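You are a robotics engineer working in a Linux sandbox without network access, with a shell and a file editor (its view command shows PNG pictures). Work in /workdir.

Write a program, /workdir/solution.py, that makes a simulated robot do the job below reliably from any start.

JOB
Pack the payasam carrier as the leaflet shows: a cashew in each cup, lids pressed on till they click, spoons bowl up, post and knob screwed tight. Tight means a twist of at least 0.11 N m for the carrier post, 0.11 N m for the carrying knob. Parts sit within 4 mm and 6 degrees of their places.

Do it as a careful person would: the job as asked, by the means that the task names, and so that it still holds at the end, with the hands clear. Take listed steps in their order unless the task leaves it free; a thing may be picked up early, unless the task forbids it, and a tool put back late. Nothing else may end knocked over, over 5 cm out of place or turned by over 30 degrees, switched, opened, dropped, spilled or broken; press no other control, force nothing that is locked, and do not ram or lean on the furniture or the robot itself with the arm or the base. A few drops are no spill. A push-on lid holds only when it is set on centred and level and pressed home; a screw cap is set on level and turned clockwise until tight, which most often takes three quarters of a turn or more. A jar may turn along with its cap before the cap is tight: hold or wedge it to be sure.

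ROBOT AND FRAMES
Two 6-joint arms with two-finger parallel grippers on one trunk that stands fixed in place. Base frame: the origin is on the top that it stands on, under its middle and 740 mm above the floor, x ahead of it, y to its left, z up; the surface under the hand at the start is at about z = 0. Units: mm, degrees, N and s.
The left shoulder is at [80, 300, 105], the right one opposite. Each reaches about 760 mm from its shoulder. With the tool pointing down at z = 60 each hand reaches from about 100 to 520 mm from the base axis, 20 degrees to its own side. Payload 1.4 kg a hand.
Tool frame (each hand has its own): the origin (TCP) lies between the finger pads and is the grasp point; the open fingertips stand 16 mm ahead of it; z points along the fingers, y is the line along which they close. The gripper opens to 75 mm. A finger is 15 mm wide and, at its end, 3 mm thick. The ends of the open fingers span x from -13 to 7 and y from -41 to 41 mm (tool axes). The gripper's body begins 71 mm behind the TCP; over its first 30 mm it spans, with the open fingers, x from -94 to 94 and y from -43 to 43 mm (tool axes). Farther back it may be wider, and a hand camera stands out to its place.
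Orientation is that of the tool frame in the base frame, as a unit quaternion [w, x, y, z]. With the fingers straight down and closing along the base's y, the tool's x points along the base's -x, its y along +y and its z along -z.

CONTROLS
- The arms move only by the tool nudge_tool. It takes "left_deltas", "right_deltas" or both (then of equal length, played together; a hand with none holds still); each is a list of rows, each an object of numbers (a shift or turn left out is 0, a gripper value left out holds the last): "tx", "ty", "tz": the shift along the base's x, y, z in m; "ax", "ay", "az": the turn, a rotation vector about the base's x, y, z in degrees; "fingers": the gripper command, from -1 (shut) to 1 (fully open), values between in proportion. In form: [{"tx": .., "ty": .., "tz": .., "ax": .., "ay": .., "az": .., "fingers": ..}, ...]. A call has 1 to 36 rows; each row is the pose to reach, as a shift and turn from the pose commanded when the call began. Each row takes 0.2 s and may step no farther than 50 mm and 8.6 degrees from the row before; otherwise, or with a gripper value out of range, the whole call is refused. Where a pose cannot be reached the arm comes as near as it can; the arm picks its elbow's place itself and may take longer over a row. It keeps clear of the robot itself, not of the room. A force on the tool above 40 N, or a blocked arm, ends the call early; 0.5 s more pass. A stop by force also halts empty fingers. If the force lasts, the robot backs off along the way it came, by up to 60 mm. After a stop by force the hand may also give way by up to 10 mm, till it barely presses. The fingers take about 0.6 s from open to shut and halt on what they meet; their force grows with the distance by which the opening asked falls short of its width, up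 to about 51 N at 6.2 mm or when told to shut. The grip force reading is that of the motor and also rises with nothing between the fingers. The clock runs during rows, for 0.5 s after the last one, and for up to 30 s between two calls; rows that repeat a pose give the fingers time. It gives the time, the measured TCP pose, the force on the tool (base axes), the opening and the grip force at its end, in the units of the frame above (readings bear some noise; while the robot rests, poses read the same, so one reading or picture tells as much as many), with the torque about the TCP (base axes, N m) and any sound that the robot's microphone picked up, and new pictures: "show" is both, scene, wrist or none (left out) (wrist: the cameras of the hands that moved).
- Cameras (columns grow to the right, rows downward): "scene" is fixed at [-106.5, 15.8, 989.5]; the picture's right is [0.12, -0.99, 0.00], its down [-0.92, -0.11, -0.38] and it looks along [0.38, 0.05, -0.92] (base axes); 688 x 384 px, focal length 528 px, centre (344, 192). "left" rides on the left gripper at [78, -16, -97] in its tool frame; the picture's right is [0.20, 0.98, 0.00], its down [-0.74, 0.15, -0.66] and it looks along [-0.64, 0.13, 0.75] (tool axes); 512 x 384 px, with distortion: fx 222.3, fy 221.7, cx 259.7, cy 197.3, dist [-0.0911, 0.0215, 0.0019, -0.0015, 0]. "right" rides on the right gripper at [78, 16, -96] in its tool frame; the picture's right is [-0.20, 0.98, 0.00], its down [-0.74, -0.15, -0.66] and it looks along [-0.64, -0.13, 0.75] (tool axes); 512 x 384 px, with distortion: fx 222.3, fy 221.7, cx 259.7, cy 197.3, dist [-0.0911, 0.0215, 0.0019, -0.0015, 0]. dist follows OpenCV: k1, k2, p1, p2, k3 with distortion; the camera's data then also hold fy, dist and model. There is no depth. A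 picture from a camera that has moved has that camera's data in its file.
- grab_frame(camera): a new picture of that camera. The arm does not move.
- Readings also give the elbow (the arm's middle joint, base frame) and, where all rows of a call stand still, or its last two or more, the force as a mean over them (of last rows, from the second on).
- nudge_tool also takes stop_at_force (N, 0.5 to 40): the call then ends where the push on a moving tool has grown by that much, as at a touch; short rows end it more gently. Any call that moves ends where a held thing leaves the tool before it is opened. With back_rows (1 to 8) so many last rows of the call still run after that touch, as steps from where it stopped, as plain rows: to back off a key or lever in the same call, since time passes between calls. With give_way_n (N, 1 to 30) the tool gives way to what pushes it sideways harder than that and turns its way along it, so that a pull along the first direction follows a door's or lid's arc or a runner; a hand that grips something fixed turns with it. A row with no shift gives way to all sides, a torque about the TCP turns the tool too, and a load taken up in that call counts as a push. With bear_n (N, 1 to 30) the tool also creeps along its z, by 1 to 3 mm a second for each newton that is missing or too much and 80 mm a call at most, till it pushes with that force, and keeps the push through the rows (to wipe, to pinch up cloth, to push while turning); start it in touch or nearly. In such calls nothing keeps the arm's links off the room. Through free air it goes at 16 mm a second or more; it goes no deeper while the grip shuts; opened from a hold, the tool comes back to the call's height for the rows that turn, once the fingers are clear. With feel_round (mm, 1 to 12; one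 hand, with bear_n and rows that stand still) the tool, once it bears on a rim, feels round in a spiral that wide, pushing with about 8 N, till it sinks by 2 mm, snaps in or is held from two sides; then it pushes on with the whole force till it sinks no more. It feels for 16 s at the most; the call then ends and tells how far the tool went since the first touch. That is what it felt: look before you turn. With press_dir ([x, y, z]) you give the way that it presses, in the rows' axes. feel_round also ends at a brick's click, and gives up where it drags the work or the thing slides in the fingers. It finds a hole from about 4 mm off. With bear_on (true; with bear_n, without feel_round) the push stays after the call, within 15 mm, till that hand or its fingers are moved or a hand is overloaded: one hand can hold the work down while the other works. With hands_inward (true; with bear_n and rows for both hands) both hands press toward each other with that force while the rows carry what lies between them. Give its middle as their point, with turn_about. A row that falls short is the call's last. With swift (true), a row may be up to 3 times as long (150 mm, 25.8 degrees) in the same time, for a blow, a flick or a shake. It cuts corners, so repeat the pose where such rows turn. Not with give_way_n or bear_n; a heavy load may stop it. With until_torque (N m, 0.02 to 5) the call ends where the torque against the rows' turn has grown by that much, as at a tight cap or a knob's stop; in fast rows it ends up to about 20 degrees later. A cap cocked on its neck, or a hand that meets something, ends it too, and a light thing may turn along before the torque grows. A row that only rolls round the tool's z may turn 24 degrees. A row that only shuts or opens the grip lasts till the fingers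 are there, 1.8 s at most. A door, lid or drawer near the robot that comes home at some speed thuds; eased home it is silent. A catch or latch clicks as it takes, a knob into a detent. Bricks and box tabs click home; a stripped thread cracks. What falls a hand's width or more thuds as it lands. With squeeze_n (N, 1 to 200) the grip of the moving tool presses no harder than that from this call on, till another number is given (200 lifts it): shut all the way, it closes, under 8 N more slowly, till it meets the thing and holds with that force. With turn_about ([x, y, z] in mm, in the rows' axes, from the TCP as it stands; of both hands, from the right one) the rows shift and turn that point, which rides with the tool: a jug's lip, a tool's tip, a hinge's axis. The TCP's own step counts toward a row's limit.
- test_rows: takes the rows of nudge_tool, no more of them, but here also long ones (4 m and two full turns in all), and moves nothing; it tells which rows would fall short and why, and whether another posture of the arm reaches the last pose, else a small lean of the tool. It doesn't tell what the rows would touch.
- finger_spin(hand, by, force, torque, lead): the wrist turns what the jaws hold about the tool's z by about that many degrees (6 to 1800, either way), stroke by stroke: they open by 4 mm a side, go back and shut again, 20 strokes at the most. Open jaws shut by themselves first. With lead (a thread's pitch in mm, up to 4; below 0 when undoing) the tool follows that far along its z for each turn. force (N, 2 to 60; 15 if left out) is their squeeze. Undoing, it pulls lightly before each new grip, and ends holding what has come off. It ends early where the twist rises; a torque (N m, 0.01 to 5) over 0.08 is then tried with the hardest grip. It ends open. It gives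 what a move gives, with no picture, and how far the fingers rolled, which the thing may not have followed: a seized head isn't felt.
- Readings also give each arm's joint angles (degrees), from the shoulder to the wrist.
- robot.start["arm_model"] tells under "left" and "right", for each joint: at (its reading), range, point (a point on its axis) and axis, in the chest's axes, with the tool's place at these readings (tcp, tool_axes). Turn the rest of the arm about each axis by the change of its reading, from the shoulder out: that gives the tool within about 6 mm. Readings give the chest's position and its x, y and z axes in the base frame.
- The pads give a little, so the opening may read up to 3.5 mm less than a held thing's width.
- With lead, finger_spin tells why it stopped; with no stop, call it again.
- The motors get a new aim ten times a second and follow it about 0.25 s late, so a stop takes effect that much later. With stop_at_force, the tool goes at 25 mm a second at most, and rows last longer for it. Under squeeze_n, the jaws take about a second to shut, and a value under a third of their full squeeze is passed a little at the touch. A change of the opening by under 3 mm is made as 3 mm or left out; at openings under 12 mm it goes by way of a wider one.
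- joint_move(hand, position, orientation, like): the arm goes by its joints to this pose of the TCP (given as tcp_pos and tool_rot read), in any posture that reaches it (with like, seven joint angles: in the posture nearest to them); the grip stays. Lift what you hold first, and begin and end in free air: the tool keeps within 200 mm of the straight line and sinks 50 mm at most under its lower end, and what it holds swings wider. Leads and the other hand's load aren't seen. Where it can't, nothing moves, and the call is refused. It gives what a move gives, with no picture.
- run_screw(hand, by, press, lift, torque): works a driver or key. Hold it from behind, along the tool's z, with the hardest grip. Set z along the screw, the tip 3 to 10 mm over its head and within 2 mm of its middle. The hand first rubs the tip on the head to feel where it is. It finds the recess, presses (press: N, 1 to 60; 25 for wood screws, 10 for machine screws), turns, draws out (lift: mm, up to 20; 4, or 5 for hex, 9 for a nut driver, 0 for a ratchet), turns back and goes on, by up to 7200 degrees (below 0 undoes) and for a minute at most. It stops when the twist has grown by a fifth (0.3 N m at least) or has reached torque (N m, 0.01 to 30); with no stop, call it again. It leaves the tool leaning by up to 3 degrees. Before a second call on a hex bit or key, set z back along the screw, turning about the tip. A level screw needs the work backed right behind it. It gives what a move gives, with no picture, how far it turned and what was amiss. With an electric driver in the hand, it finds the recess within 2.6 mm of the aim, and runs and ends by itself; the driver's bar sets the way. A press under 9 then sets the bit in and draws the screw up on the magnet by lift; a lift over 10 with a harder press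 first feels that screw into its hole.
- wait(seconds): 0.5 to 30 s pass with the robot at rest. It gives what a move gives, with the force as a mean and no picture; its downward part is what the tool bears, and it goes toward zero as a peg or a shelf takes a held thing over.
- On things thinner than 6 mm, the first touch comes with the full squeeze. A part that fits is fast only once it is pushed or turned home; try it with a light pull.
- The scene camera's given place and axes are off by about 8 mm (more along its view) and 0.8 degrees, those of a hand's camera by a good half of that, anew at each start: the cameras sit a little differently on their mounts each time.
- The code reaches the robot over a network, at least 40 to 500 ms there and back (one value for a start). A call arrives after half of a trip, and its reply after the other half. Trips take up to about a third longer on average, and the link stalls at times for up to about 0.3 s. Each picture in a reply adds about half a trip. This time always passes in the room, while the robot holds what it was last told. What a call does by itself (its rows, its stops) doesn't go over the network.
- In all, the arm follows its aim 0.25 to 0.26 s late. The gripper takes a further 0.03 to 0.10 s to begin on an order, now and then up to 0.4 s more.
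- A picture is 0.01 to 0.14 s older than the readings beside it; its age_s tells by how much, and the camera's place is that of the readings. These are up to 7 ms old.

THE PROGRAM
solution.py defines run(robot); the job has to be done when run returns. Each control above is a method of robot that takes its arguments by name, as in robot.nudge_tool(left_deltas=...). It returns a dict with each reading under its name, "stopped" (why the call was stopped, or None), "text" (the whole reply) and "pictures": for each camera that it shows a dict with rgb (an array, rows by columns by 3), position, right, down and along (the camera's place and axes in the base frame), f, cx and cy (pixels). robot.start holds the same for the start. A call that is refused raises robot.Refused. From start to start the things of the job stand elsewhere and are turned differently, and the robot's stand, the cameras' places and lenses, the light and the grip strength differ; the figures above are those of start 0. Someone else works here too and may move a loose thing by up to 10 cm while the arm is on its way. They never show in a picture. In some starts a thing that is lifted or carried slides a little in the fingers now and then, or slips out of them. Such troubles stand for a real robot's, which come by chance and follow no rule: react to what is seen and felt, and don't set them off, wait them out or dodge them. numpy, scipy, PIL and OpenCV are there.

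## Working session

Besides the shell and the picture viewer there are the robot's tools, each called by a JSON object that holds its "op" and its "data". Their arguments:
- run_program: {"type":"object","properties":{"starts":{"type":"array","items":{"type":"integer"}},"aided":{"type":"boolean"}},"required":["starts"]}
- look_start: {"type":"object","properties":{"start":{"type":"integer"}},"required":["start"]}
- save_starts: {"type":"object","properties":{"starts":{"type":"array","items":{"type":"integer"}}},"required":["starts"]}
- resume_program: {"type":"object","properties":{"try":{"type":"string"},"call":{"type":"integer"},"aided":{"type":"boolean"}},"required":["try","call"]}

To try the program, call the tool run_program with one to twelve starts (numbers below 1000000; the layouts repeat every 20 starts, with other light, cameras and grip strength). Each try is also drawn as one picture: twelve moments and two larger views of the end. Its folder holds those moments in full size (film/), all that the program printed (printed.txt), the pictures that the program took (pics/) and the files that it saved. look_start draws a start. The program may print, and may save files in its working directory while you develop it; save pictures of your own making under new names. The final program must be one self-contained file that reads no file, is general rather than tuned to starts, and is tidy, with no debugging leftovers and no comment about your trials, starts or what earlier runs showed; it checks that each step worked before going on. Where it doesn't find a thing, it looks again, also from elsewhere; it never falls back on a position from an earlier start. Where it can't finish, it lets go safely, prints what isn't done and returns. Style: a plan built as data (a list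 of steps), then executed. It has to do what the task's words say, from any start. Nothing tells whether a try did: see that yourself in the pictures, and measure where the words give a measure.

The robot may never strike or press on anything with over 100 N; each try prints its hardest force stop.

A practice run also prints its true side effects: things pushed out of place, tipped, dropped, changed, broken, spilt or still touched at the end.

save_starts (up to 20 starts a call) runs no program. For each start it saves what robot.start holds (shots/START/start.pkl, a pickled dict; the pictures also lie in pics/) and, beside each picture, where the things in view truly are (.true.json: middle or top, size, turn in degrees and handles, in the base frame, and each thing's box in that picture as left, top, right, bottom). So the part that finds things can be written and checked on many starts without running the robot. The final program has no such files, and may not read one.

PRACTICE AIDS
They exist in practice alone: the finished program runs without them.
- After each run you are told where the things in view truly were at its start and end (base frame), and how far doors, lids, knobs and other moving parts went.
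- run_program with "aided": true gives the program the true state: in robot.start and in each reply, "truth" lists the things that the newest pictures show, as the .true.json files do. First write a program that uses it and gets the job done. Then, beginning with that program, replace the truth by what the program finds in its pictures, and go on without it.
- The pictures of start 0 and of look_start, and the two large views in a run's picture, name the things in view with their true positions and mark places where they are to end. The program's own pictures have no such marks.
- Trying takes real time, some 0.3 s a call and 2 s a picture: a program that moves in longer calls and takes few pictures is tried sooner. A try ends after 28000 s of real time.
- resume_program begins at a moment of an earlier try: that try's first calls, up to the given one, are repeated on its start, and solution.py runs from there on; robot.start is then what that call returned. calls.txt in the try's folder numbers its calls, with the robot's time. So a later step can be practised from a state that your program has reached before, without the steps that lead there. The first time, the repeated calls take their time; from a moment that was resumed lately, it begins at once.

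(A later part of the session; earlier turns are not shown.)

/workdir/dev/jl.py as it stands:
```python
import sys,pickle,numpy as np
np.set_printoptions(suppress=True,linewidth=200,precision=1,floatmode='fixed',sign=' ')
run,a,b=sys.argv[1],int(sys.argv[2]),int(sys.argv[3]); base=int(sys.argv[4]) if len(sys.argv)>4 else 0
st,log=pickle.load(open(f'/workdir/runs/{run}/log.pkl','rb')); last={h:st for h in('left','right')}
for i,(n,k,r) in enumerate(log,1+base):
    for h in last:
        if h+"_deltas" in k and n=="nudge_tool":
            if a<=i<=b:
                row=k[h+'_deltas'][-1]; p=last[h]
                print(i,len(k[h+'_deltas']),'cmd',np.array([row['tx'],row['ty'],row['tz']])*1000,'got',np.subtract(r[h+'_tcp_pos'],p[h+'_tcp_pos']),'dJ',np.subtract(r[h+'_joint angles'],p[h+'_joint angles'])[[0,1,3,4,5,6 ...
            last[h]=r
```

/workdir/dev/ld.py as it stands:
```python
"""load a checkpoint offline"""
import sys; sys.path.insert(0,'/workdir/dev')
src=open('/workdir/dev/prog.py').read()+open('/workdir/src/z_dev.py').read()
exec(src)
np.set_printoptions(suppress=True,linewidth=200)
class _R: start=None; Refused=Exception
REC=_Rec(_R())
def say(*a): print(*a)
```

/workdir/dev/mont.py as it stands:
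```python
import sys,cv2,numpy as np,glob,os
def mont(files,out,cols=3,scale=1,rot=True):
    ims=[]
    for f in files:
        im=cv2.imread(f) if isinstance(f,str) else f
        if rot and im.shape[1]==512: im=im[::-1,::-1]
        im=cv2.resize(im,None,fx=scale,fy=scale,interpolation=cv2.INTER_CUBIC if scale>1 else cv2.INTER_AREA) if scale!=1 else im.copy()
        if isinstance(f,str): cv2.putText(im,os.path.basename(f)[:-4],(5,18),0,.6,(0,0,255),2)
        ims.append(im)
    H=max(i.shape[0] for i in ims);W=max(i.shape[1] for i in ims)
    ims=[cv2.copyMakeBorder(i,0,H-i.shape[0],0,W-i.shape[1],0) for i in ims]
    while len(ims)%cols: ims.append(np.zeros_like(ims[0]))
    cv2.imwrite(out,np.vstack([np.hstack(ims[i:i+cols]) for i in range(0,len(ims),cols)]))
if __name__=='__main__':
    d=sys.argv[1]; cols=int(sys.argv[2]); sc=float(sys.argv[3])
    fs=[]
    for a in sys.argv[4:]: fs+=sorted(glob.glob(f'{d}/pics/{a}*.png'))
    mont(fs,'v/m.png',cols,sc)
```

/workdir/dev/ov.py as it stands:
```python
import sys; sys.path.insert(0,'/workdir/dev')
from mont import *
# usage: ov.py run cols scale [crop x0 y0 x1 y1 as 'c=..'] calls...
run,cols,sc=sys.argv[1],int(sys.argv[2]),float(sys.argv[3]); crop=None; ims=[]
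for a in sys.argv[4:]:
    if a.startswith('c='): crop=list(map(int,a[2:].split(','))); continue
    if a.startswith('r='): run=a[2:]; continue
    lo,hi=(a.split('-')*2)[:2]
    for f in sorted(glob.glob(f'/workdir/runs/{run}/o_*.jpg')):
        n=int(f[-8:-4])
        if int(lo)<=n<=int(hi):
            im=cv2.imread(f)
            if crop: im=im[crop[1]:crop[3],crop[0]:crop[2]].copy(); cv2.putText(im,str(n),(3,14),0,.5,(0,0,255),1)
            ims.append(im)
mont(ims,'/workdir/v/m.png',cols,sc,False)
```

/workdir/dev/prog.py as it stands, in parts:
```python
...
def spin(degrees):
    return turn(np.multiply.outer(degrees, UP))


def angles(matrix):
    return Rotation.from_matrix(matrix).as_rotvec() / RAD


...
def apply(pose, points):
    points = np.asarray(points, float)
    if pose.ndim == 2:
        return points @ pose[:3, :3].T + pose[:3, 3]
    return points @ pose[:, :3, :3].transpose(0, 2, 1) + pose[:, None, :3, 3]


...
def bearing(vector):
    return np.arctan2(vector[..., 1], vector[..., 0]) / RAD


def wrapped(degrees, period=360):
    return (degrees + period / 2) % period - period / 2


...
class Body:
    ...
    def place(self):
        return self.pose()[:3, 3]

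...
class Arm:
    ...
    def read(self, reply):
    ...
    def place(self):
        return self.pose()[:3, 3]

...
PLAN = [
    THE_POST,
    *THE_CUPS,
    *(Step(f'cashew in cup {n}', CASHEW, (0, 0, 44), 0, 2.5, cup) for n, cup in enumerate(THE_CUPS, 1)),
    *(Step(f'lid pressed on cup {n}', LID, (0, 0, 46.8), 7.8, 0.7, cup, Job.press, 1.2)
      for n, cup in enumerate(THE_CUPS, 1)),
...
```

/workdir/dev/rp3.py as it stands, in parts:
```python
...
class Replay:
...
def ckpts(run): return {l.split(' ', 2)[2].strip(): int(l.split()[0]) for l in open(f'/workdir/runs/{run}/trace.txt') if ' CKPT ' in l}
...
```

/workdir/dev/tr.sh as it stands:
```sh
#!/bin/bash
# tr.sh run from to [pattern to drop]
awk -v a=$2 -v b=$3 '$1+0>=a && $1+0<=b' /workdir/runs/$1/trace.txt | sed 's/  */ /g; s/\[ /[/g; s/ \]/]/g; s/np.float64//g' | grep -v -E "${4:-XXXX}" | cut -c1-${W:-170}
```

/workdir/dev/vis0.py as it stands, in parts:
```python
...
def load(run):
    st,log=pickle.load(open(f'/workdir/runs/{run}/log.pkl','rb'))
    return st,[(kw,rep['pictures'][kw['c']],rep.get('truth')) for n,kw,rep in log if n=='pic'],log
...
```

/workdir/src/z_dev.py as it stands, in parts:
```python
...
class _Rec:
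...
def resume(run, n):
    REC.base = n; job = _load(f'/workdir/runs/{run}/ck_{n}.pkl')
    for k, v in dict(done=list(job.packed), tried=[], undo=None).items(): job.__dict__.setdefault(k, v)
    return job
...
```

```bash
cd /workdir; W=260 dev/tr.sh 040_start73 1148 1160 'drop'; echo; W=230 dev/tr.sh 040_start76 425 640 'drop|settle'
```

```text
1148 look l [-0. -0.1 0.] carrier:0.42/0.5 spoon:0.34/0.6 plate:0.25/0.6
1148 placed [0.5 0. -0.] [5. -0.8] 3.5 0.34
1148 TRUE spoon [4. 0.] 59.0 tilt 5 yaw 2
1148 CKPT after 17 True
1148 STEP 18 spoon in tube 3
1148 ROUTE spoon [397. -140. 4.] [232. 21. 8.] 1.3 right 15.0 0 0.0 [-0. -0. 0.] direct
1151 look r [-0.1 -0.1 -0.7] carrier:0.51/0.1 spoon:0.42/0.8>[0.6 -0.8 0. -0.3 6. 0.]
1151 TROUBLE there is no room for the fingers at the spoon
1153 ROUTE spoon [403. -190. 4.] [232. 21. 8.] 1.6 right 20.0 0 0.0 [-0. -0. 0.] direct
1155 look r [-0.1 -0.1 -0.2] carrier:0.67/0.0 spoon:0.42/0.7
1157 settle 1 [0.9 -2.9 -1.5] -> [-0.2 -1. 0.2] [0.2 0.3 -0.2]
1158 look r [-0.2 -0.2 0.5] carrier:0.63/0.0 spoon:0.50/0.7

425 look l [0.3 -0.2 -0.2] carrier:0.46/0.5 cashew:0.29/0.9>[-0.4 3.9 -1.2 -0.2 -1. -3.5]
425 placed [-0.4 3.9 -0.6] 1.0 0.29
425 TRUE cashew [3.5 1.3] 52.0 tilt 0 yaw 36
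425 CKPT after 7 True
425 STEP 8 cashew in cup 4
434 SHOVE [145. 360. -0.] 41.6 -20.0 90 [0. -22. 0.]
436 look l [0. 0. 0.]
439 LOST cashew [145. 426. -0.]
441 look l [0. 0. 0.]
443 look l [0. 0. 0.]
445 look l [0. 0. 0.]
445 NOTICED cashew [144. 418. 0.] 0.27 0.42
450 ROUTE cashew [144. 418. 0.] [235. -17. 52.] 9.4 left 25.0 0 10.0 [-0. -0. 0.] direct
452 look l [0. 0.2 0.2] cashew:0.48/1.0>[0.9 -0.4 -0. -0. 0. 4.1]
454 look l [-0.2 -0.1 -0.2] cashew:0.55/1.0
462 TROUBLE something is under the left hand's fingers
479 ROUTE cashew [145. 418. -0.] [235. -17. 52.] 14.5 left 0.0 -176 10.0 [-3. -0. 0.] direct
480 ! left hand out of reach, approached as far as the arm can: row 5 (row 5: the arm would meet the robot's body; short by 4.0 mm and 6.0 degrees) []
481 look l [0.3 0.1 0.3] cashew:0.48/1.0
482 ! left hand out of reach, approached as far as the arm can: row 1 (row 1: the arm would meet the robot's body; short by 4.0 mm and 4.0 degrees) []
484 TROUBLE something is in the left hand's way
492 ROUTE cashew [145. 418. -0.] [235. -17. 52.] 14.2 left 5.0 174 10.0 [-3. -0. 0.] direct
494 look l [1.1 0.4 0.2] cashew:0.40/1.0>[-0.8 -0.3 0. 0. 0. 0.6]
496 look l [0.4 0.2 -0.1] cashew:0.38/1.0
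498 ! left hand out of reach, approached as far as the arm can: row 1 (row 1: the arm would meet the robot's body; short by 3.0 mm and 1.0 degrees) []
499 TROUBLE something is in the left hand's way
507 ROUTE cashew [144. 417. 0.] [235. -17. 52.] 16.1 left 30.0 -5 10.0 [-3. -0. 0.] direct
508 ! left hand out of reach, approached as far as the arm can: row 19 (row 19: the arm would meet the robot's body; short by 1.0 mm and 4.0 degrees) []
509 look l [-0.3 -1. -0.1] cashew:0.55/1.0
510 ! left hand out of reach, approached as far as the arm can: row 1 (row 1: the arm would meet the robot's body; short by 3.0 mm and 5.0 degrees) []
512 TROUBLE something is in the left hand's way
524 ROUTE cashew [144. 418. 0.] [235. -17. 52.] 17.4 left 5.0 175 10.0 [-0. -0. 0.] direct
526 look l [0.6 0.7 0.3] cashew:0.38/1.0
531 look l [0.5 0.4 0.1] cashew:0.31/1.0
536 ! left hand out of reach, approached as far as the arm can: row 4 (row 4: the arm would meet the robot's body; short by 5.0 mm and 0.0 degrees) []
538 TROUBLE something is under the left hand's fingers
546 ROUTE cashew [144. 417. 0.] [235. -17. 52.] 19.5 left 20.0 -5 10.0 [-0. -0. 0.] direct
547 ! left hand out of reach, approached as far as the arm can: row 20 (row 20: the arm would meet the robot's body; short by 1.0 mm and 4.0 degrees) []
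548 look l [-0.5 -0.5 -0.1] cashew:0.50/1.0
549 ! left hand out of reach, approached as far as the arm can: row 1 (row 1: the arm would meet the robot's body; short by 4.0 mm and 5.0 degrees) []
551 TROUBLE something is in the left hand's way
561 SHOVE [144. 418. 0.] 16.9 -10.0 90 [0. -22. 0.]
563 look l [-0.3 0.4 0.1]
567 LOST cashew [144. 484. 0.]
569 look l [0. 0. 0.]
571 look l [0. 0. 0.]
573 look l [0. 0. 0.]
573 NOTICED cashew [142. 486. 0.] 0.28 0.52
573 ROUTE cashew [142. 486. 0.] [235. -17. 52.] 0.4 left 10.0 90 10.0 [-0. 0. 0.] direct
575 look l [-0.1 -0. 0.1] cashew:0.53/1.0>[0.8 0.9 -0. 0. 0. -3.5]
577 look l [-0.2 -0.3 -0.] cashew:0.54/1.0
580 look l [-0.1 0.1 0.2]
582 ! stopped in row 1 (left hand): the held thing left the tool; the commanded pose is now the measured one []
583 ! stopped in row 1 (left hand): the held thing left the tool; the commanded pose is now the measured one []
583 TROUBLE the fingers closed to 0.0 mm on the cashew
586 LOST cashew [143. 488. -0.]
588 look l [0. 0. 0.]
590 look l [0. 0. 0.]
592 look l [0. 0. 0.]
592 NOTICED cashew [130. 418. 0.] 0.17 0.32
594 ROUTE cashew [130. 418. 0.] [235. -17. 52.] 4.5 left 5.0 100 10.0 [-0. 0. 0.] direct
596 look l [-0.1 -0.1 0.1] cashew:0.56/1.0>[3.2 2.7 -0. 0. -0. 18.2]
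600 look l [-0.1 -0.3 -0.1] cashew:0.51/1.0
605 TROUBLE something is under the left hand's fingers
612 ROUTE cashew [133. 421. -0.] [235. -17. 52.] 9.4 left 5.0 128 10.0 [-3. 0. 0.] direct
614 look l [0.4 0.3 0.2] cashew:0.56/1.0
616 look l [-0.1 0.2 0.1] cashew:0.49/1.0
619 look l [0.4 0.6 0.1]
624 look l [0. 0. -0.] cashew:0.37/0.4>[0.8 -2.9 1.1 -9.4 2.3 -4.1] ERR[-8. 4. -3.] 1/9
624 width 8.7
627 look l [-0.1 0.5 -0.7] carrier:0.42/0.5 cashew:0.33/0.3>[-0.1 0.1 0.1 -1.4 -0.9 0.9] cashew:0.23/1.0 ERR[4. -3. -4.] 2/11
628 look l [-0. 0. -0.] carrier:0.42/0.5 cashew:0.34/0.3 cashew:0.35/1.0>[3.4 -2. -2.4 0.8 -1.6 -0.6] ERR[4. -3. -4.] 2/11
633 look l [0.1 -0. -0.4] carrier:0.42/0.4 cashew:0.31/0.4 ERR[4. -3. -5.] 2/11
634 first [0.6 0.2 -0.3] 10.5 [-0.2 0.4 0.7]
635 look l [0.2 0.1 0.] carrier:0.40/0.4 cashew:0.22/0.4 ERR[4. -2. -4.] 2/11
635 seen [0.6 0.4 -0.2] 10.5
639 look l [-0.3 0.1 0.5] carrier:0.43/0.5 cashew:0.21/1.0
639 placed [0.3 0.3 -0.1] 0.0 0.21
```

```bash
cd /workdir; python3 dev/ov.py 040_start76 3 0.8 436 452 454 577 580 596 600 616 619;  python3 dev/jl.py 040_start76 454 463; echo; python3 dev/jl.py 040_start76 577 584; echo;  python3 dev/jl.py 040_start76 600 606
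```

```text
455 1 cmd [ 1.1  0.4  0.1] got [ 0.4 -0.2 -0.7] dJ [ 0.3  0.3  0.0 -0.2  0.1  0.0] F [-1.4  2.1  2.2]
456 1 cmd [ 0.6  0.7  0.1] got [ 1.2  1.4  0.1] dJ [ 0.3  0.1  0.0 -0.4  0.0  0.0] F [-0.9  1.2 -2.4]
457 1 cmd [-3.0 -2.4 -0.3] got [-1.9 -1.4 -0.3] dJ [-0.5  0.0  0.0  0.5  0.1  0.1] F [ 2.0 -1.5  0.3]
458 1 cmd [ 1.4  1.8  0.2] got [-0.1  0.1 -0.3] dJ [ 0.0  0.0  0.1 -0.1  0.0  0.0] F [ 0.3  1.1  2.5]
459 1 cmd [ 0.9  1.1  2.0] got [ 1.5  0.1  1.1] dJ [ 0.6 -0.6  0.0 -0.2  0.1  0.5] F [-0.7  1.3  0.1]
460 4 cmd [ -0.6  -1.8 -15.2] got [ 1.1 -1.1 -6.7] dJ [ 0.4  0.3  1.4 -1.8  0.0  0.4] F [-1.8 -0.2  9.4]
461 2 cmd [ 0.1  2.3 -3.4] got [-0.8  0.0 -1.0] dJ [-0.4  0.4  0.1  0.0 -0.3 -0.4] F [-2.2  0.1 15.4]
462 2 cmd [ 0.5  2.0 -3.1] got [-0.4  0.2 -0.3] dJ [-0.3 -0.2  0.2 -0.1 -0.1 -0.1] F [-2.6 -0.7 19.6]
463 1 cmd [ 0.0  0.0  0.0] got [ 0.6  4.9  0.6] dJ [ 0.0 -0.2  0.0 -1.1  0.6  0.1] F [-2.5  0.5 18.7]

578 2 cmd [-0.9  1.3 -7.3] got [-0.8  1.3 -7.4] dJ [-0.3  0.5  1.3 -2.2 -0.1 -0.2] F [-0.1 -1.9  1.3]
579 1 cmd [-0.4  0.6 -3.1] got [ 0.2  0.8 -3.4] dJ [ 0.0  0.8  0.3 -0.8  0.0 -0.1] F [ 1.4 -1.5  3.2]
581 1 cmd [ 0.6  0.4 -3.5] got [ 0.2  0.1 -2.9] dJ [-0.1  0.2  0.5 -0.8  0.0  0.3] F [ 1.5 -1.0  4.9]
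582 1 cmd [ 0.0  0.0  0.0] got [-1.9  0.0  0.2] dJ [-0.4  0.0  0.0  0.2  0.2  0.3] F [-0.1 -1.2  0.0]
583 1 cmd [ 0.0  0.0  0.0] got [ 0.3 -0.2  0.0] dJ [ 0.1  0.0  0.0  0.0 -0.1  0.1] F [ 0.8  0.6 -0.5]
584 1 cmd [ 0.0  0.0  0.0] got [ 0.7 -0.2  0.1] dJ [ 0.1  0.0  0.0  0.0 -0.1  0.0] F [ 0.7 -0.4  0.2]

601 1 cmd [ 1.4  0.2 -0.7] got [ 0.8  1.4  1.4] dJ [ 0.2  0.1 -0.4  0.1  0.2 -0.1] F [-1.7  0.6 -0.1]
602 1 cmd [ 2.1  2.2 -0.3] got [ 1.4  1.0 -0.6] dJ [ 0.3  0.4 -0.1 -0.4 -0.1 -0.1] F [-2.4 -1.4 -0.7]
603 4 cmd [ -0.7  -7.3 -17.6] got [ 1.2  0.8 -2.0] dJ [ 0.2 -0.3  0.7 -1.0 -0.1  0.1] F [-2.0  2.4 14.3]
604 3 cmd [-1.5 -0.3 -7.9] got [-0.8 -0.3 -1.6] dJ [-0.9  0.4  0.2 -0.2 -0.6 -0.5] F [-2.4  1.2 22.8]
605 3 cmd [-1.4  0.2 -6.4] got [-1.1 -1.8 -2.0] dJ [-0.1  0.1  0.4 -0.2 -0.1 -0.2] F [-4.9  1.4 28.2]
606 1 cmd [ 0.0  0.0  0.0] got [-4.7 -1.0  0.5] dJ [-0.2  0.0 -0.1  0.8  1.0 -0.4] F [-7.5  1.8 29.8]
```

View /workdir/v/m.png

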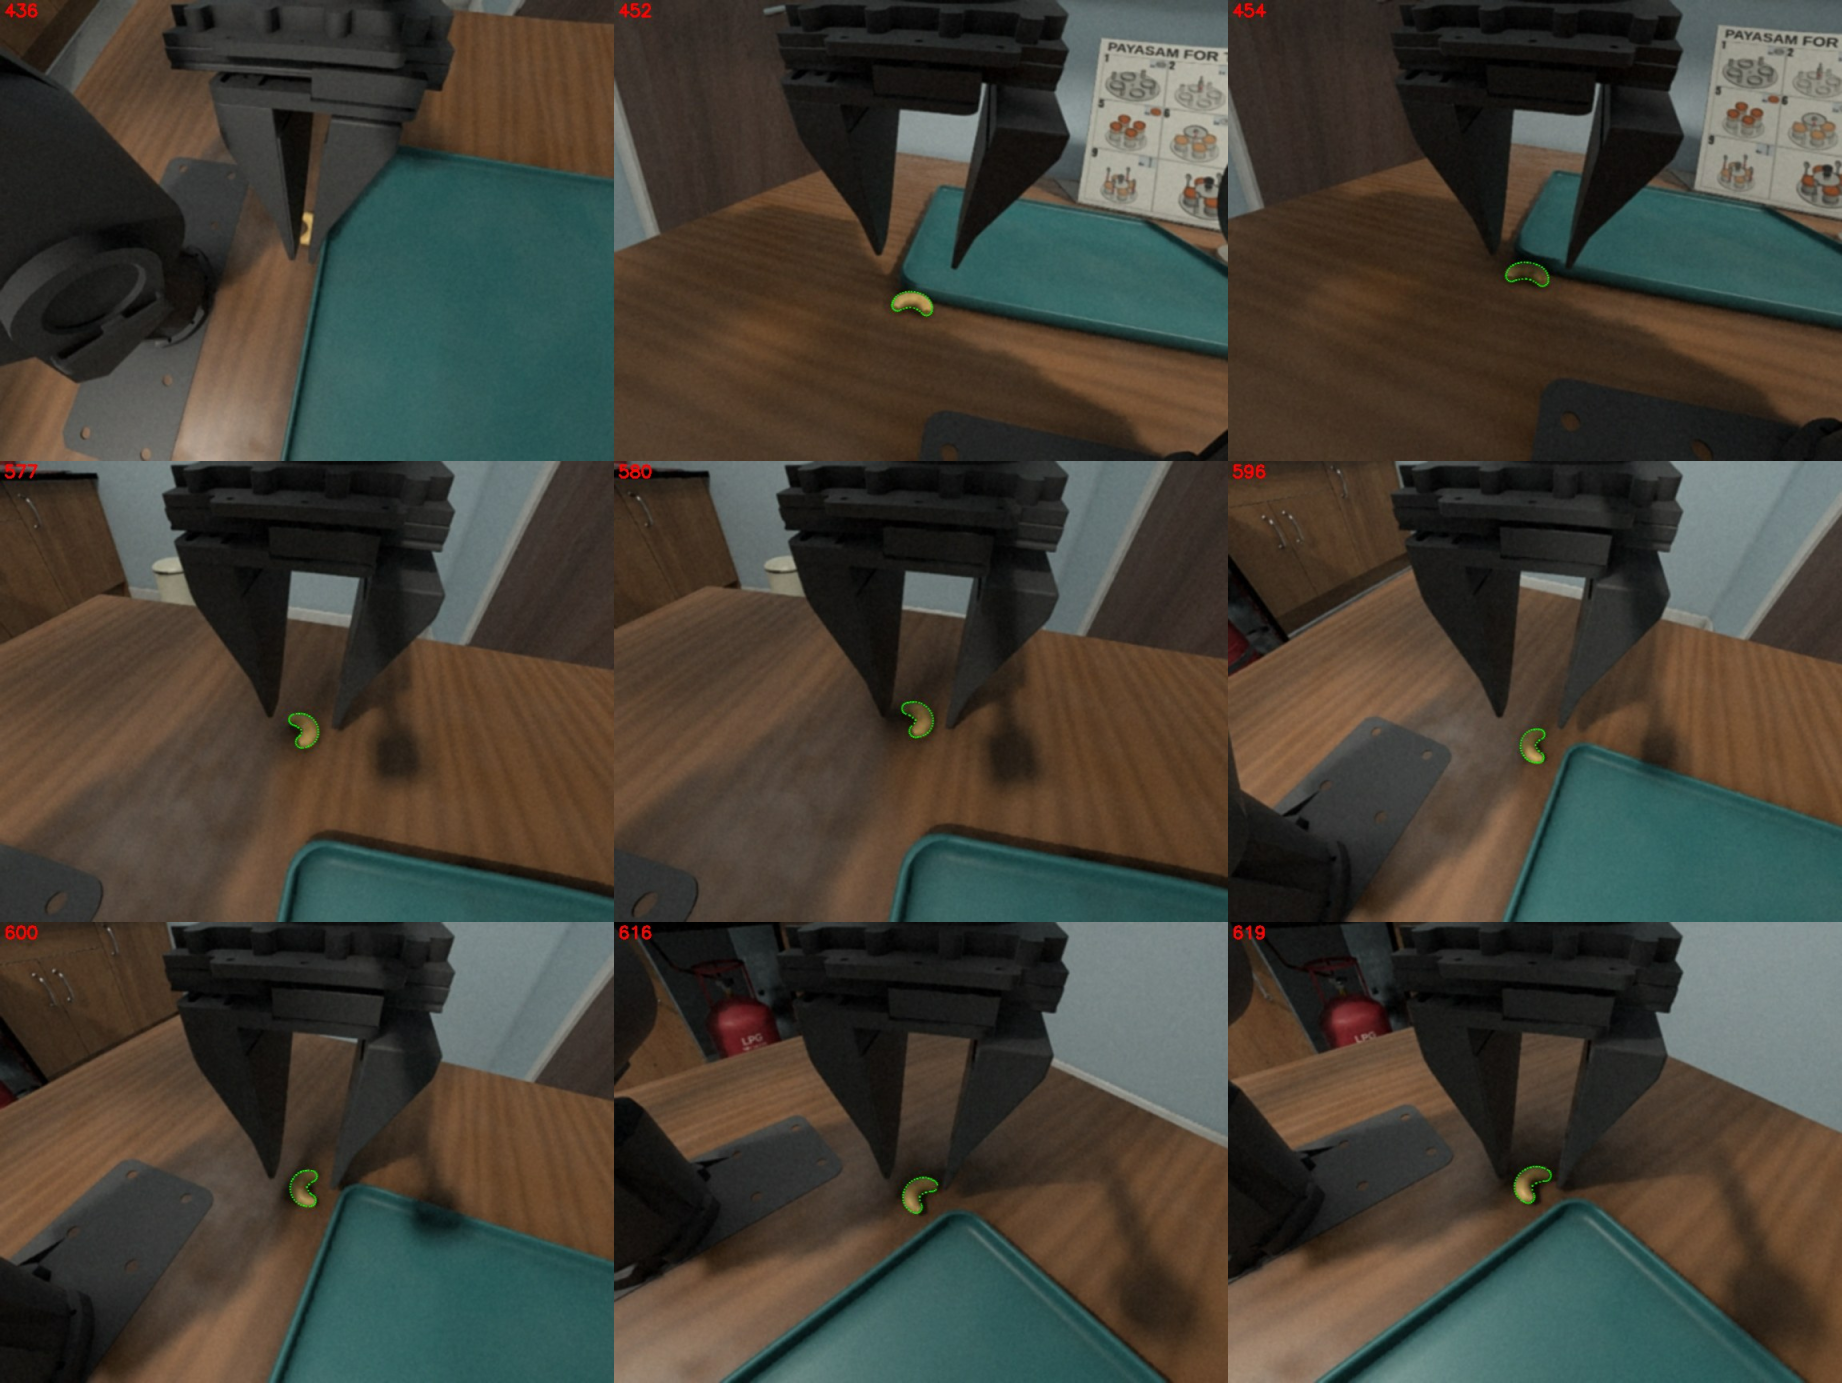

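```bash
cd /workdir; export OMP_NUM_THREADS=1; cat > dev/t44.py <<'E'
import sys, glob, pickle
exec(open('/workdir/dev/ld.py').read())
for d in sorted(glob.glob('/workdir/runs/039_*') + glob.glob('/workdir/runs/040_*')):
    run = d.split('/')[-1]
    ck = {l.split(' ', 2)[2].strip(): int(l.split()[0]) for l in open(d + '/trace.txt') if ' CKPT ' in l}
    job = resume(run, ck['after 4 True']); room = job.room
    st, log = pickle.load(open(d + '/log.pkl', 'rb'))
    T = {}
    for n, kw, r in log[:ck['after 4 True']]:
        for t in (r.get('truth') or []) if n == 'grab_frame' else []:
            if 'tray' in t['name']: T[t['centre'][1] > 0] = t
            if 'carrier base' in t['name']: car = t['centre']
    out = [run[4:], 'car', (room.carrier.place()[:2] - car[:2]).round(1)]
    for pose, half in room.trays:
        c = apply(pose, np.c_[half * [(1, 1), (-1, 1), (-1, -1), (1, -1)], np.zeros(4)])
        t = min(T.values(), key=lambda t: norm(np.array(t['centre']) - pose[:3, 3]))
        out += ['|', (pose[:2, 3] - t['centre'][:2]).round(1), np.sort(2 * half).round(), round(wrapped(bearing(pose[:3, 0]) - t['yaw'], 90), 1)]
    print(*out)
print(t)
E
python3 dev/t44.py
```

```text
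Traceback (most recent call last):
  File "/workdir/dev/t44.py", line 16, in <module>
    t = min(T.values(), key=lambda t: norm(np.array(t['centre']) - pose[:3, 3]))
ValueError: min() iterable argument is empty
```

```bash
cd /workdir; export OMP_NUM_THREADS=1; sed -i "s/for n, kw, r in log\[:ck\['after 4 True'\]\]:/for n, kw, r in log[::-1]:/; s/        t = min(T.values()/        if not T: continue\n        t = min(T.values()/" dev/t44.py; python3 dev/t44.py
```

```text
start42 car [-0.1 -0.1]
start46 car [-3.   1.4] | [-1.  3.] [236. 288.] 0.0 | [-5.  3.] [236. 288.] 0.0
start47 car [-2.4  0.6]
start48 car [-2.2  0.4]
start50 car [-2.9 -0.7]
start51 car [-2.3 -0.9] | [-2.  3.] [236. 290.] 0.0 | [-3.   1.8] [236. 290.] 0.9
start69 car [-3.9 -0.8]
start72 car [-2.2  0.7]
start73 car [-4.1  0.1]
start74 car [-2.9 -0.4]
start75 car [-1.6 -0.6]
start76 car [ 0.7 -1.8]
{'name': 'cup lid', 'centre': [198.0, -140.0, 10.0], 'size': [59.0, 59.0, 12.0], 'yaw': 87.0, 'tilt': 0, 'foot_top_z': [4.0, 17.0]}
```

```bash
cd /workdir; export OMP_NUM_THREADS=1; cat > dev/t44.py <<'E'
import sys, glob, pickle
exec(open('/workdir/dev/ld.py').read())
for d in sorted(glob.glob('/workdir/runs/039_*') + glob.glob('/workdir/runs/040_*')):
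    run = d.split('/')[-1]
    ck = {l.split(' ', 2)[2].strip(): int(l.split()[0]) for l in open(d + '/trace.txt') if ' CKPT ' in l}
    job = resume(run, ck['after 4 True']); room = job.room
    out = [run[4:], 'car', room.carrier.place()[:2].round(1)]
    for pose, half in room.trays:
        out += ['|', pose[:2, 3].round(1), np.sort(2 * half).round(), round(wrapped(bearing(pose[:3, 0]), 90), 1)]
    print(*out)
E
python3 dev/t44.py; python3 - <<'E'
import json,glob
for f in sorted(glob.glob('/workdir/shots/16/pics/*scene*.true.json'))[:1]:
    j=json.load(open(f)); print([t for t in (j if isinstance(j,list) else j.get('things',j)) if 'tray' in str(t)])
E
```

```text
start42 car [333.9  73.9] | [327. 338.] [238. 288.] 0.0 | [ 319. -196.] [238. 292.] 0.0
start46 car [325.   25.4] | [324. 288.] [236. 288.] 0.0 | [ 320. -242.] [236. 288.] 0.0
start47 car [322.6  18.6] | [323. 288.] [234. 288.] 0.0 | [ 324. -242.] [236. 288.] 0.0
start48 car [312.8 120.4] | [ 325. -143.] [238. 290.] 0.0 | [322. 386.] [236. 288.] 0.0
start50 car [322.1  13.3] | [324. 287.] [236. 290.] 0.0 | [ 323. -242.] [234. 288.] 0.0
start51 car [312.7  69.1] | [ 324. -193.] [236. 290.] 0.0 | [322.  336.8] [236. 290.] 0.9
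start69 car [ 311.1 -180.8] | [326.  89.] [240. 294.] 0.0 | [ 324. -443.] [236. 290.] 0.0
start72 car [312.8  20.7] | [325.7 287.8] [238. 290.] 0.5 | [ 324. -243.] [236. 290.] 0.0
start73 car [310.9  20.1] | [325. 289.] [234. 290.] 0.0 | [ 322. -242.] [232. 288.] 0.0
start74 car [321.1  63.6] | [322. 336.] [236. 288.] 0.0 | [ 323. -193.] [238. 290.] 0.0
start75 car [313.4  69.4] | [ 324. -193.] [236. 290.] 0.0 | [309.2 328.1] [235. 289.] 1.0
start76 car [273.7  23.2] | [276. 288.] [236. 292.] 0.0 | [ 265.8 -241.9] [238. 290.] -3.0
[]
```

```bash
cd /workdir; W=250 dev/tr.sh 040_start76 812 925 'drop'; python3 dev/ov.py 040_start76 3 0.8 816-854
```

```text
812 TRUE lid [79.5 2.3] 60.0 tilt 0 yaw 6
812 CKPT after 11 True
812 STEP 12 lid pressed on cup 4
814 ROUTE lid [198. -227. 3.] [235. -18. 55.] 0.5 right 10.0 -10 130.0 [0. -0. 0.] direct
817 look r [-0.2 0.8 -0.6] carrier:0.47/0.2 lid:0.68/1.0>[-2.2 0.3 0. 0. 0.1 -0.2] washer:0.28/1.0
818 settle 0 [-0.9 0.4 0.7] -> [-0.9 0.4 0.7] [-0. 0.3 0.]
819 look r [0.2 -0.3 -0.4] carrier:0.49/0.1 lid:0.70/1.0
821 settle 1 [-1.3 0.3 3.] -> [0.5 0.8 -0.3] [-0. 0.3 0.1]
822 look r [0. 0.3 -0.1] carrier:0.51/0.1
822 settle 0 [0.5 1. -0.5] -> [0.5 1. -0.5] [-0. 0.2 0.2]
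827 look r [0. -0.1 -0.] carrier:0.50/0.1 lid:0.70/0.7 ERR[2. 1. -3.] 1/0
827 width 57.1
829 look r [0. -0.4 0.4] carrier:0.43/0.4 lid:0.51/0.7 ERR[1. 1. -2.] 1/0
830 ! left hand out of reach, approached as far as the arm can: row 19 (row 19: the arm would meet the robot's body; short by 12.0 mm and 0.0 degrees) []
830 helper [150] 118
831 look r [-0. -0. 0.] carrier:0.41/0.4 lid:0.50/0.7 ERR[1. 1. -2.] 1/0
832 look l [0.1 0.2 -1.2] carrier:0.43/0.5 lid:0.38/0.5>[0.8 0.1 -1.3 -0. -0. 0.] cashew:0.13/1.0 ERR[0. 0. -1.] 1/0
834 settle 1 [-0.2 0.3 5.8] -> [-1.2 -0.5 -1.4] [-0.1 0.3 0.]
835 look r [-0.3 -0.1 -0.2] carrier:0.47/0.4 lid:0.60/0.7 ERR[-0. -0. -1.] 1/1
836 look l [0.1 -0.1 -0.1] carrier:0.43/0.5 lid:0.48/0.6 ERR[-0. -0. -1.] 1/1
840 settle 4 [-1.6 -0.5 -0.4] -> [-0.3 0.6 -0.7] [-0.2 -0.2 0.1]
841 first [-1.6 2. 4.7] 0.5 [0.6 1.7 5.5]
842 look r [-0.1 -0.1 0.4] carrier:0.45/0.4 lid:0.53/0.6>[1.2 -0.1 -0.2 0.4 10.6 -1.9] ERR[0. 0. -1.] 10/10
843 look l [-0.1 0. -0.] carrier:0.46/0.5 lid:0.36/0.5 ERR[0. -0. -1.] 10/10
843 seen [-0.6 0.8 5.4] 10.2
845 settle 1 [1.4 1.8 3.] -> [-0.3 -1.5 -0.1] [-0.1 0.2 0.2]
846 look r [-0.1 -0.4 0.1] carrier:0.46/0.4 lid:0.49/0.7>[-0.1 0. 0.1 0. 1.5 -0.2] ERR[-0. -0. -1.] 2/2
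847 look l [-0. -0. -0.1] carrier:0.42/0.5 lid:0.36/0.6 ERR[-0. -0. -1.] 2/2
848 settle 1 [-0.3 -1.7 1.] -> [0.4 0.2 -0.3] [-0.1 0.1 0.2]
849 first [-0.7 1.8 4.7] 0.6 [1. 1.7 7.1]
850 look r [-0.3 -0. 0.3] carrier:0.46/0.4 lid:0.52/0.7>[0.6 0. -0.3 0. 9.6 -1.6] ERR[0. -0. -2.] 8/9
851 look l [0. -0. -0.] carrier:0.43/0.5 lid:0.50/0.5 ERR[0. -1. -2.] 9/9
851 seen [-0.2 0.8 5.3] 9.1
853 look r [-0.2 -0.4 0.3] carrier:0.49/0.5 lid:0.51/0.6>[0.2 0. -0.1 0.1 5.1 -1.1] ERR[-0. -0. -1.] 7/8
854 look l [-0. -0. -0.] carrier:0.43/0.5 lid:0.43/0.6 ERR[-0. -0. -1.] 7/8
854 second [-0.7 0.5 5.8] 7.7 [1. 2.9 5.3]
854 TROUBLE the lid has shifted in the fingers
861 look r [0.2 0.3 -0.3] carrier:0.52/0.1 lid:0.69/0.6 ERR[1. 1. -2.] 21/22
864 settle 2 [-0.4 -0.7 3.3] -> [-1.8 -0.6 0.] [0.1 0.2 0.3]
869 look r [0. 0.9 -0.5] carrier:0.51/0.2 lid:0.71/1.0>[-0.2 -0.9 0.3 0.5 0.8 -0.]
871 ROUTE lid [196. -227. 4.] [235. -17. 55.] 2.6 right 10.0 85 130.0 [3. -0. 0.] direct
872 ! right hand out of reach, approached as far as the arm can: row 8 (row 8: the arm would meet the robot's body; short by 2.0 mm and 7.0 degrees) []
873 look r [0.4 0.4 0.] carrier:0.41/0.3 lid:0.70/1.0
874 ! right hand out of reach, approached as far as the arm can: row 1 (row 1: the arm would meet the robot's body; short by 6.0 mm and 5.0 degrees) []
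876 TROUBLE something is in the right hand's way
880 ROUTE lid [196. -227. 4.] [235. -17. 55.] 3.3 right 10.0 -55 130.0 [0. -0. 0.] direct
882 look r [0.1 0. -0.3] lid:0.68/1.0
885 settle 2 [-0.3 -1.1 1.6] -> [-0.1 -1.3 -1.4] [-0.1 0.1 0.5]
886 look r [-0. 0.1 0.3] lid:0.72/1.0 stand:0.14/1.0
889 settle 2 [0. -0.6 1.7] -> [-0.1 -0.5 -0.5] [-0.2 -0.1 -0.]
890 look r [0.2 0.1 0.1] stand:0.12/1.0
890 settle 0 [0.1 -0.4 -0.4] -> [0.1 -0.4 -0.4] [-0.2 -0.1 -0.1]
895 look r [0.3 0.3 0.2] lid:0.65/0.7>[-0.1 0.1 0. -0.8 -0.6 0.4] stand:0.16/1.0 stand:0.25/0.9 ERR[2. 1. -2.] 0/0
895 width 57.0
897 look r [-0.1 -0.6 0.2] carrier:0.43/0.4 lid:0.52/0.7 ERR[1. 1. -2.] 1/1
898 ! left hand out of reach, approached as far as the arm can: row 19 (row 19: the arm would meet the robot's body; short by 10.0 mm and 0.0 degrees) []
898 helper [150] 115
899 look r [-0. 0. -0.] carrier:0.43/0.4 lid:0.50/0.7 ERR[1. 1. -2.] 1/1
900 look l [-0.1 0.1 -1.2] carrier:0.44/0.5 lid:0.38/0.5>[0.8 0.1 -1.3 -0. -0. 0.] cashew:0.11/1.0 ERR[0. 1. -1.] 1/1
902 settle 1 [1.8 -0.4 3.4] -> [0.7 0.7 -0.5] [0.1 -0.2 0.1]
903 look r [-0.1 -0.2 -0.1] carrier:0.45/0.4 lid:0.59/0.7 ERR[-0. -1. -1.] 1/0
904 look l [-0. 0. -0.2] carrier:0.43/0.5 lid:0.35/0.5 ERR[-0. -1. -0.] 1/0
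904 settle 0 [0.5 0.2 0.9] -> [0.5 0.2 0.9] [-0.3 0.2 0.1]
905 first [1.2 0.2 2.5] 0.3 [0.8 1.1 5.4]
906 look r [-0.1 -0. 0.3] carrier:0.45/0.4 lid:0.60/0.7>[0.5 -0.1 0.1 0.3 6.3 -0.7] ERR[-0. 0. -1.] 6/6
907 look l [0. -0.1 -0.] carrier:0.40/0.5 lid:0.49/0.5 ERR[-0. -1. -1.] 6/6
907 seen [1.6 -0.2 2.6] 6.5
909 look r [-0.4 -0.3 0.1] carrier:0.48/0.4 lid:0.54/0.7>[0.1 -0. -0.1 0.1 1. -0.2] ERR[0. -1. -1.] 1/1
910 look l [0. -0. -0.] carrier:0.42/0.5 lid:0.47/0.5 ERR[-0. -1. -0.] 1/1
910 second [0.9 -0.7 1.7] 1.3 [1.2 3.6 4.2]
912 look r [-0.2 -0.1 -0.] carrier:0.48/0.4 lid:0.50/0.7 ERR[-0. 0. -1.] 2/0
913 look l [0. -0. -0.] carrier:0.44/0.5 lid:0.48/0.5 ERR[-0. -0. -0.] 2/0
913 second [1.3 -0.2 1.5] 0.4 [2.3 2.7 6.5]
917 look r [-0.3 -0.1 0.5] carrier:0.45/0.5 lid:0.56/1.0>[-0.8 2.3 -1.4 0. 0.4 -0.]
917 placed [-0.2 2.3 -1.3] 0.4 0.56
920 look r [-0.1 0.1 0.2] carrier:0.42/0.5
923 settle 1 [0.9 1. 3.5] -> [0.7 0.7 0.9] [0.2 -0.1 -0.1]
924 press 12 [0.3 -0.2 1.1] [2. 3.6 13.9]
925 ! heard: snap ['heard']
925 press 18 [0.2 -0.1 -0.5] [1.9 2.2 19.7]
```

View /workdir/v/m.png

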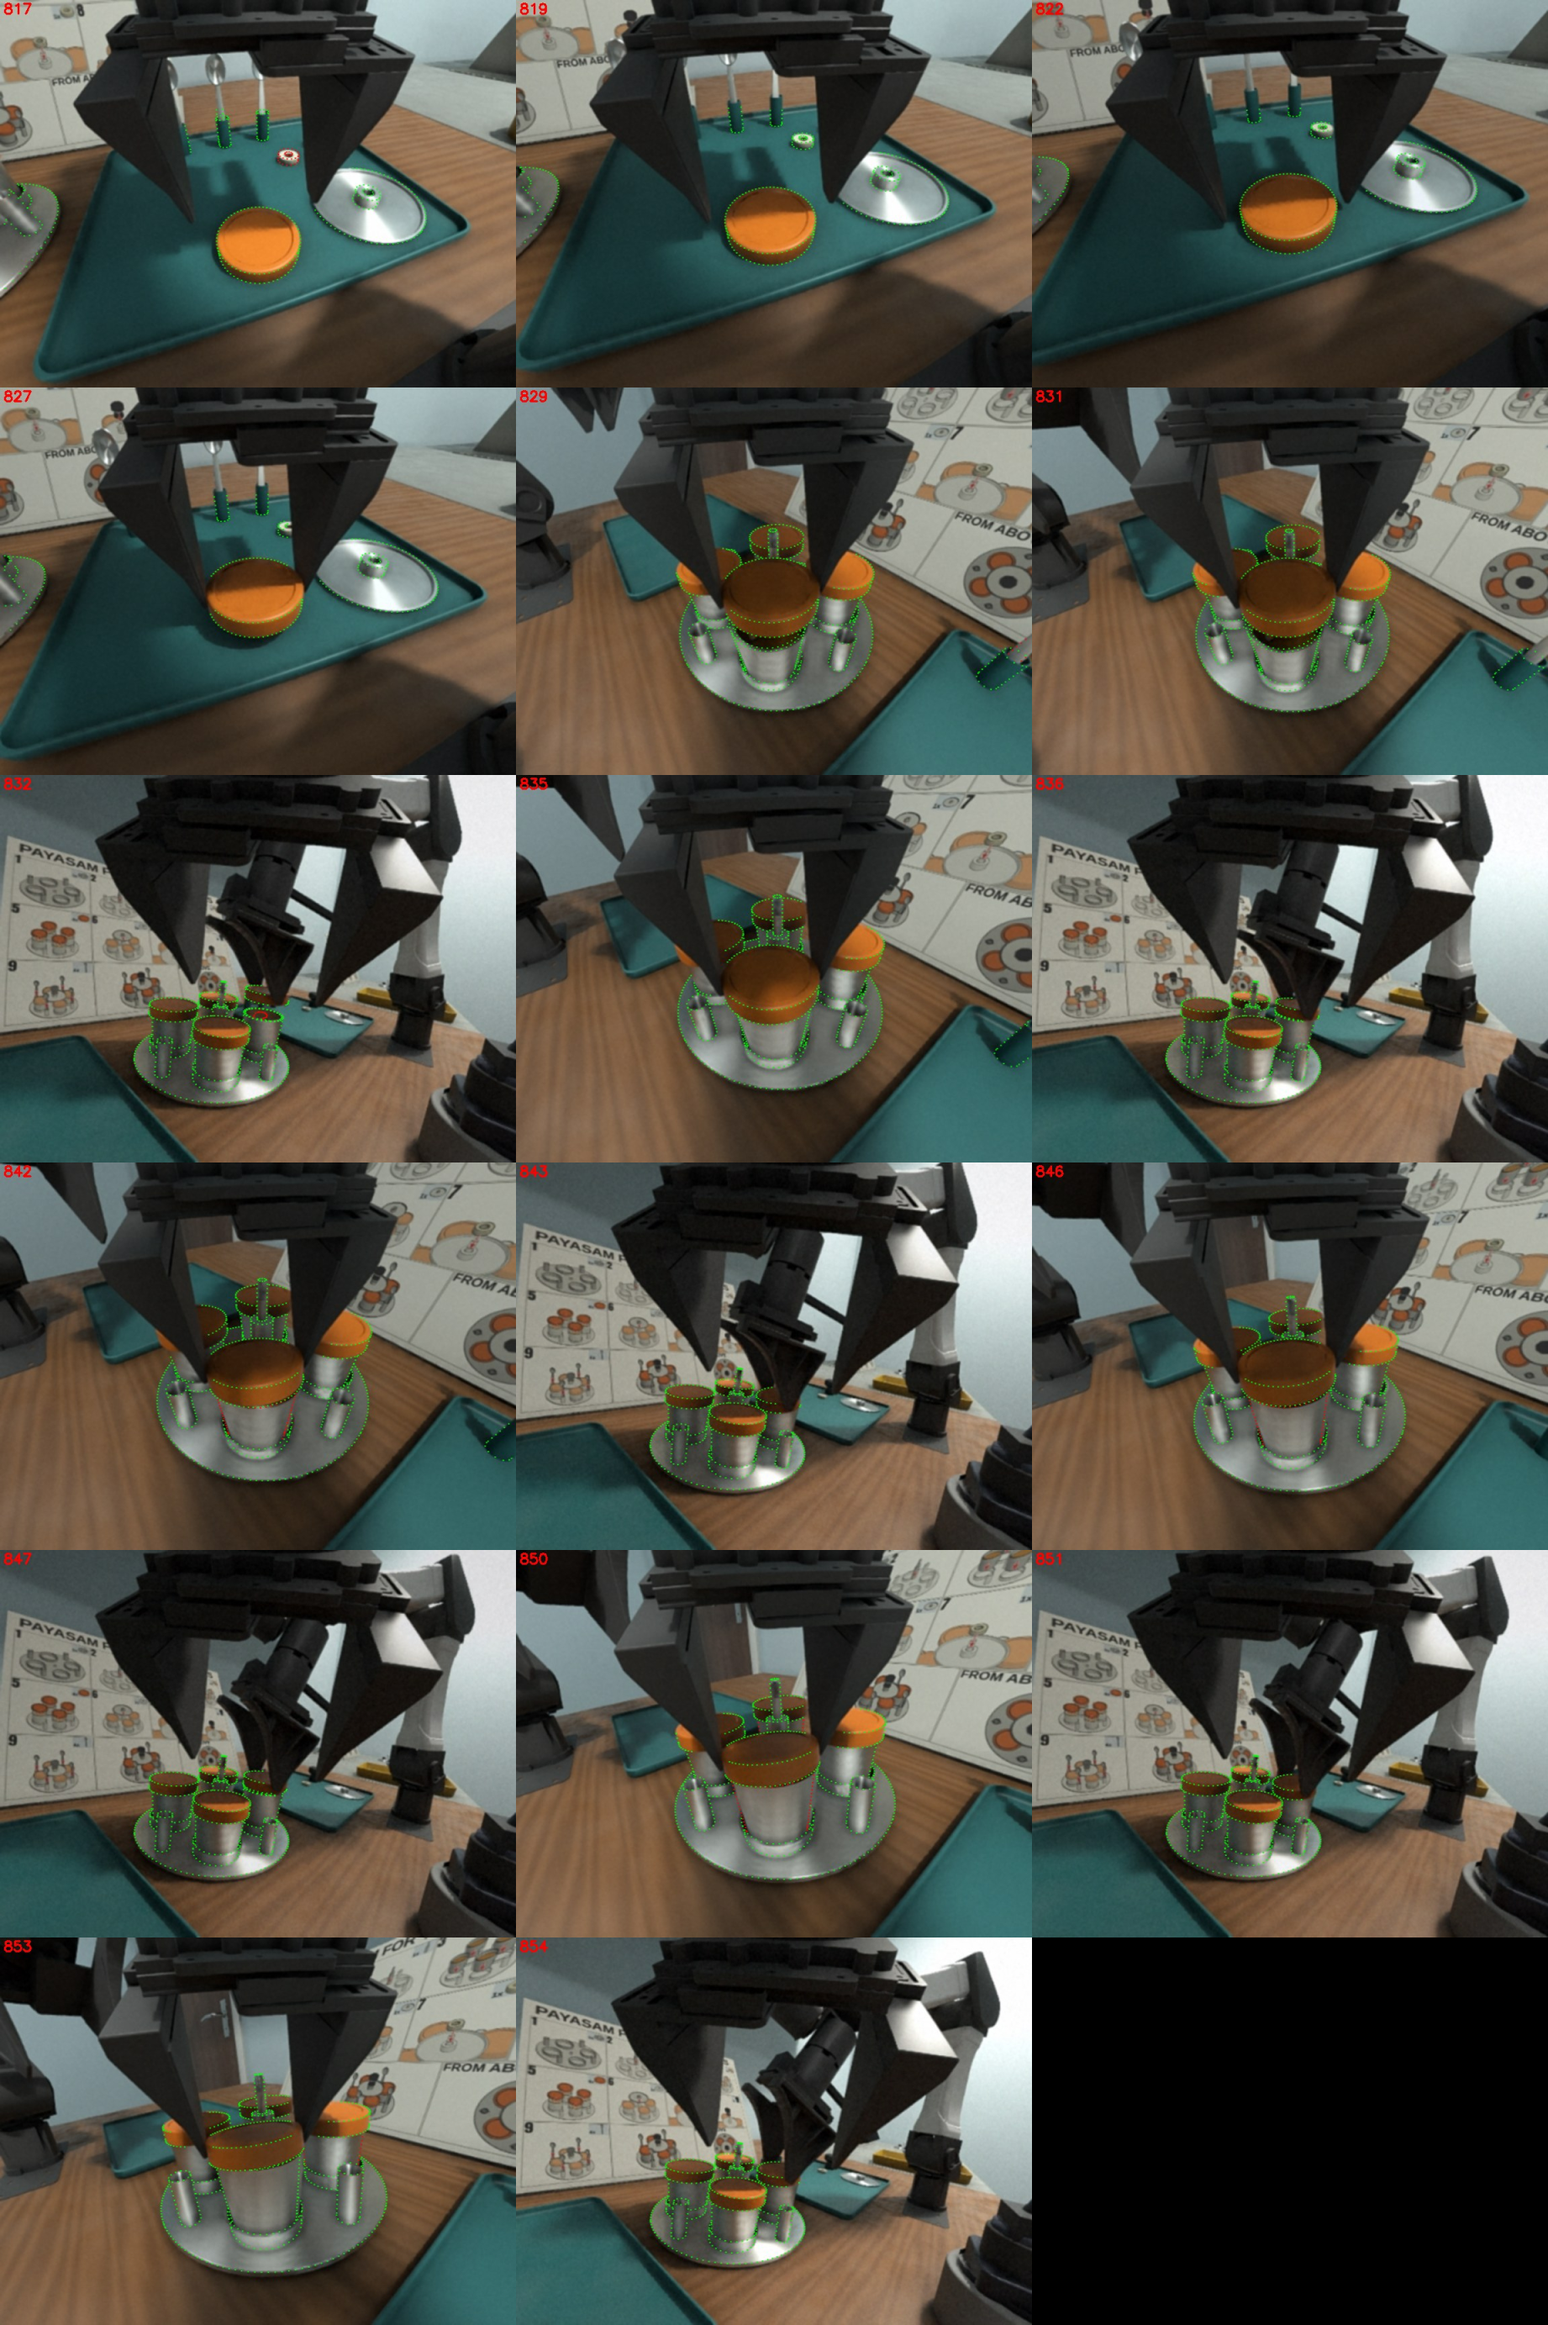

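```bash
cd /workdir; export OMP_NUM_THREADS=1; cat > dev/t45.py <<'E'
import sys, pickle
exec(open('/workdir/dev/rp3.py').read())
run = '040_start76'
st, log = pickle.load(open(f'/workdir/runs/{run}/log.pkl','rb')); last = None
for i,(n,kw,r) in enumerate(log):
    for t in (r.get('truth') or []) if n=='grab_frame' else []:
        if 'payasam cup' in t['name'] and norm(np.array(t['centre'][:2])-(235,-17))<5 and (t['centre'],t['tilt'])!=last: last=(t['centre'],t['tilt']); print(i,last)
for k, n in ckpts(run).items():
    if k.startswith('after') and 3 < int(k.split()[1]) < 14:
        REC = _Rec(Replay(run, 0, 1)) if 'REC' not in globals() else REC
        job = resume(run, n); b = job.packed[PLAN[4]]
        print(k, n, (b.local[:3, 3] - PLAN[4].at).round(1), angles(b.local[:3,:3] @ spin(-bearing(b.local[:3,0]))).round(1), np.sqrt(job.room.belief.cov[b.slot, b.slot].diagonal()).round(2))
E
python3 dev/t45.py
```

```text
319 ([235.0, -16.0, 80.0], 1)
321 ([235.0, -16.0, 79.0], 1)
322 ([235.0, -15.0, 79.0], 1)
328 ([235.0, -18.0, 50.0], 1)
332 ([233.0, -16.0, 37.0], 1)
335 ([233.0, -16.0, 35.0], 0)
340 ([234.0, -16.0, 35.0], 0)
638 ([235.0, -18.0, 35.0], 0)
852 ([235.0, -17.0, 35.0], 0)
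906 ([235.0, -17.0, 35.0], 1)
911 ([235.0, -17.0, 35.0], 0)
after 4 True 341 [-0.9  1.   0.2] [-0.   0.2  0. ] [0.22 0.28 0.32 0.25 0.24 2.  ]
after 5 True 367 [-0.8  1.2  0.3] [0. 0. 0.] [0.09 0.13 0.13 0.1  0.1  2.  ]
after 6 True 396 [-0.6  1.   0.1] [-0.1 -0.1  0. ] [0.07 0.09 0.1  0.08 0.08 1.99]
after 7 True 425 [-0.6  1.   0.1] [-0.1 -0.1  0. ] [0.07 0.09 0.09 0.07 0.07 1.99]
after 8 True 645 [-0.7  1.   0.2] [-0.1 -0.   0. ] [0.06 0.07 0.08 0.06 0.06 1.99]
after 9 True 693 [-0.7  0.9  0.2] [-0.1 -0.  -0. ] [0.06 0.07 0.07 0.06 0.06 1.99]
after 10 True 753 [-0.6  0.8  0. ] [-0.1 -0.   0. ] [0.05 0.06 0.06 0.05 0.06 1.94]
after 11 True 812 [-0.6  0.8  0. ] [-0.1 -0.  -0. ] [0.05 0.06 0.06 0.05 0.05 1.94]
after 12 True 929 [-0.5  0.6 -0. ] [-0.1 -0.1  0. ] [0.04 0.05 0.06 0.05 0.05 1.84]
after 13 True 965 [-0.5  0.6 -0.1] [-0.1 -0.1  0. ] [0.04 0.05 0.06 0.05 0.05 1.79]
```

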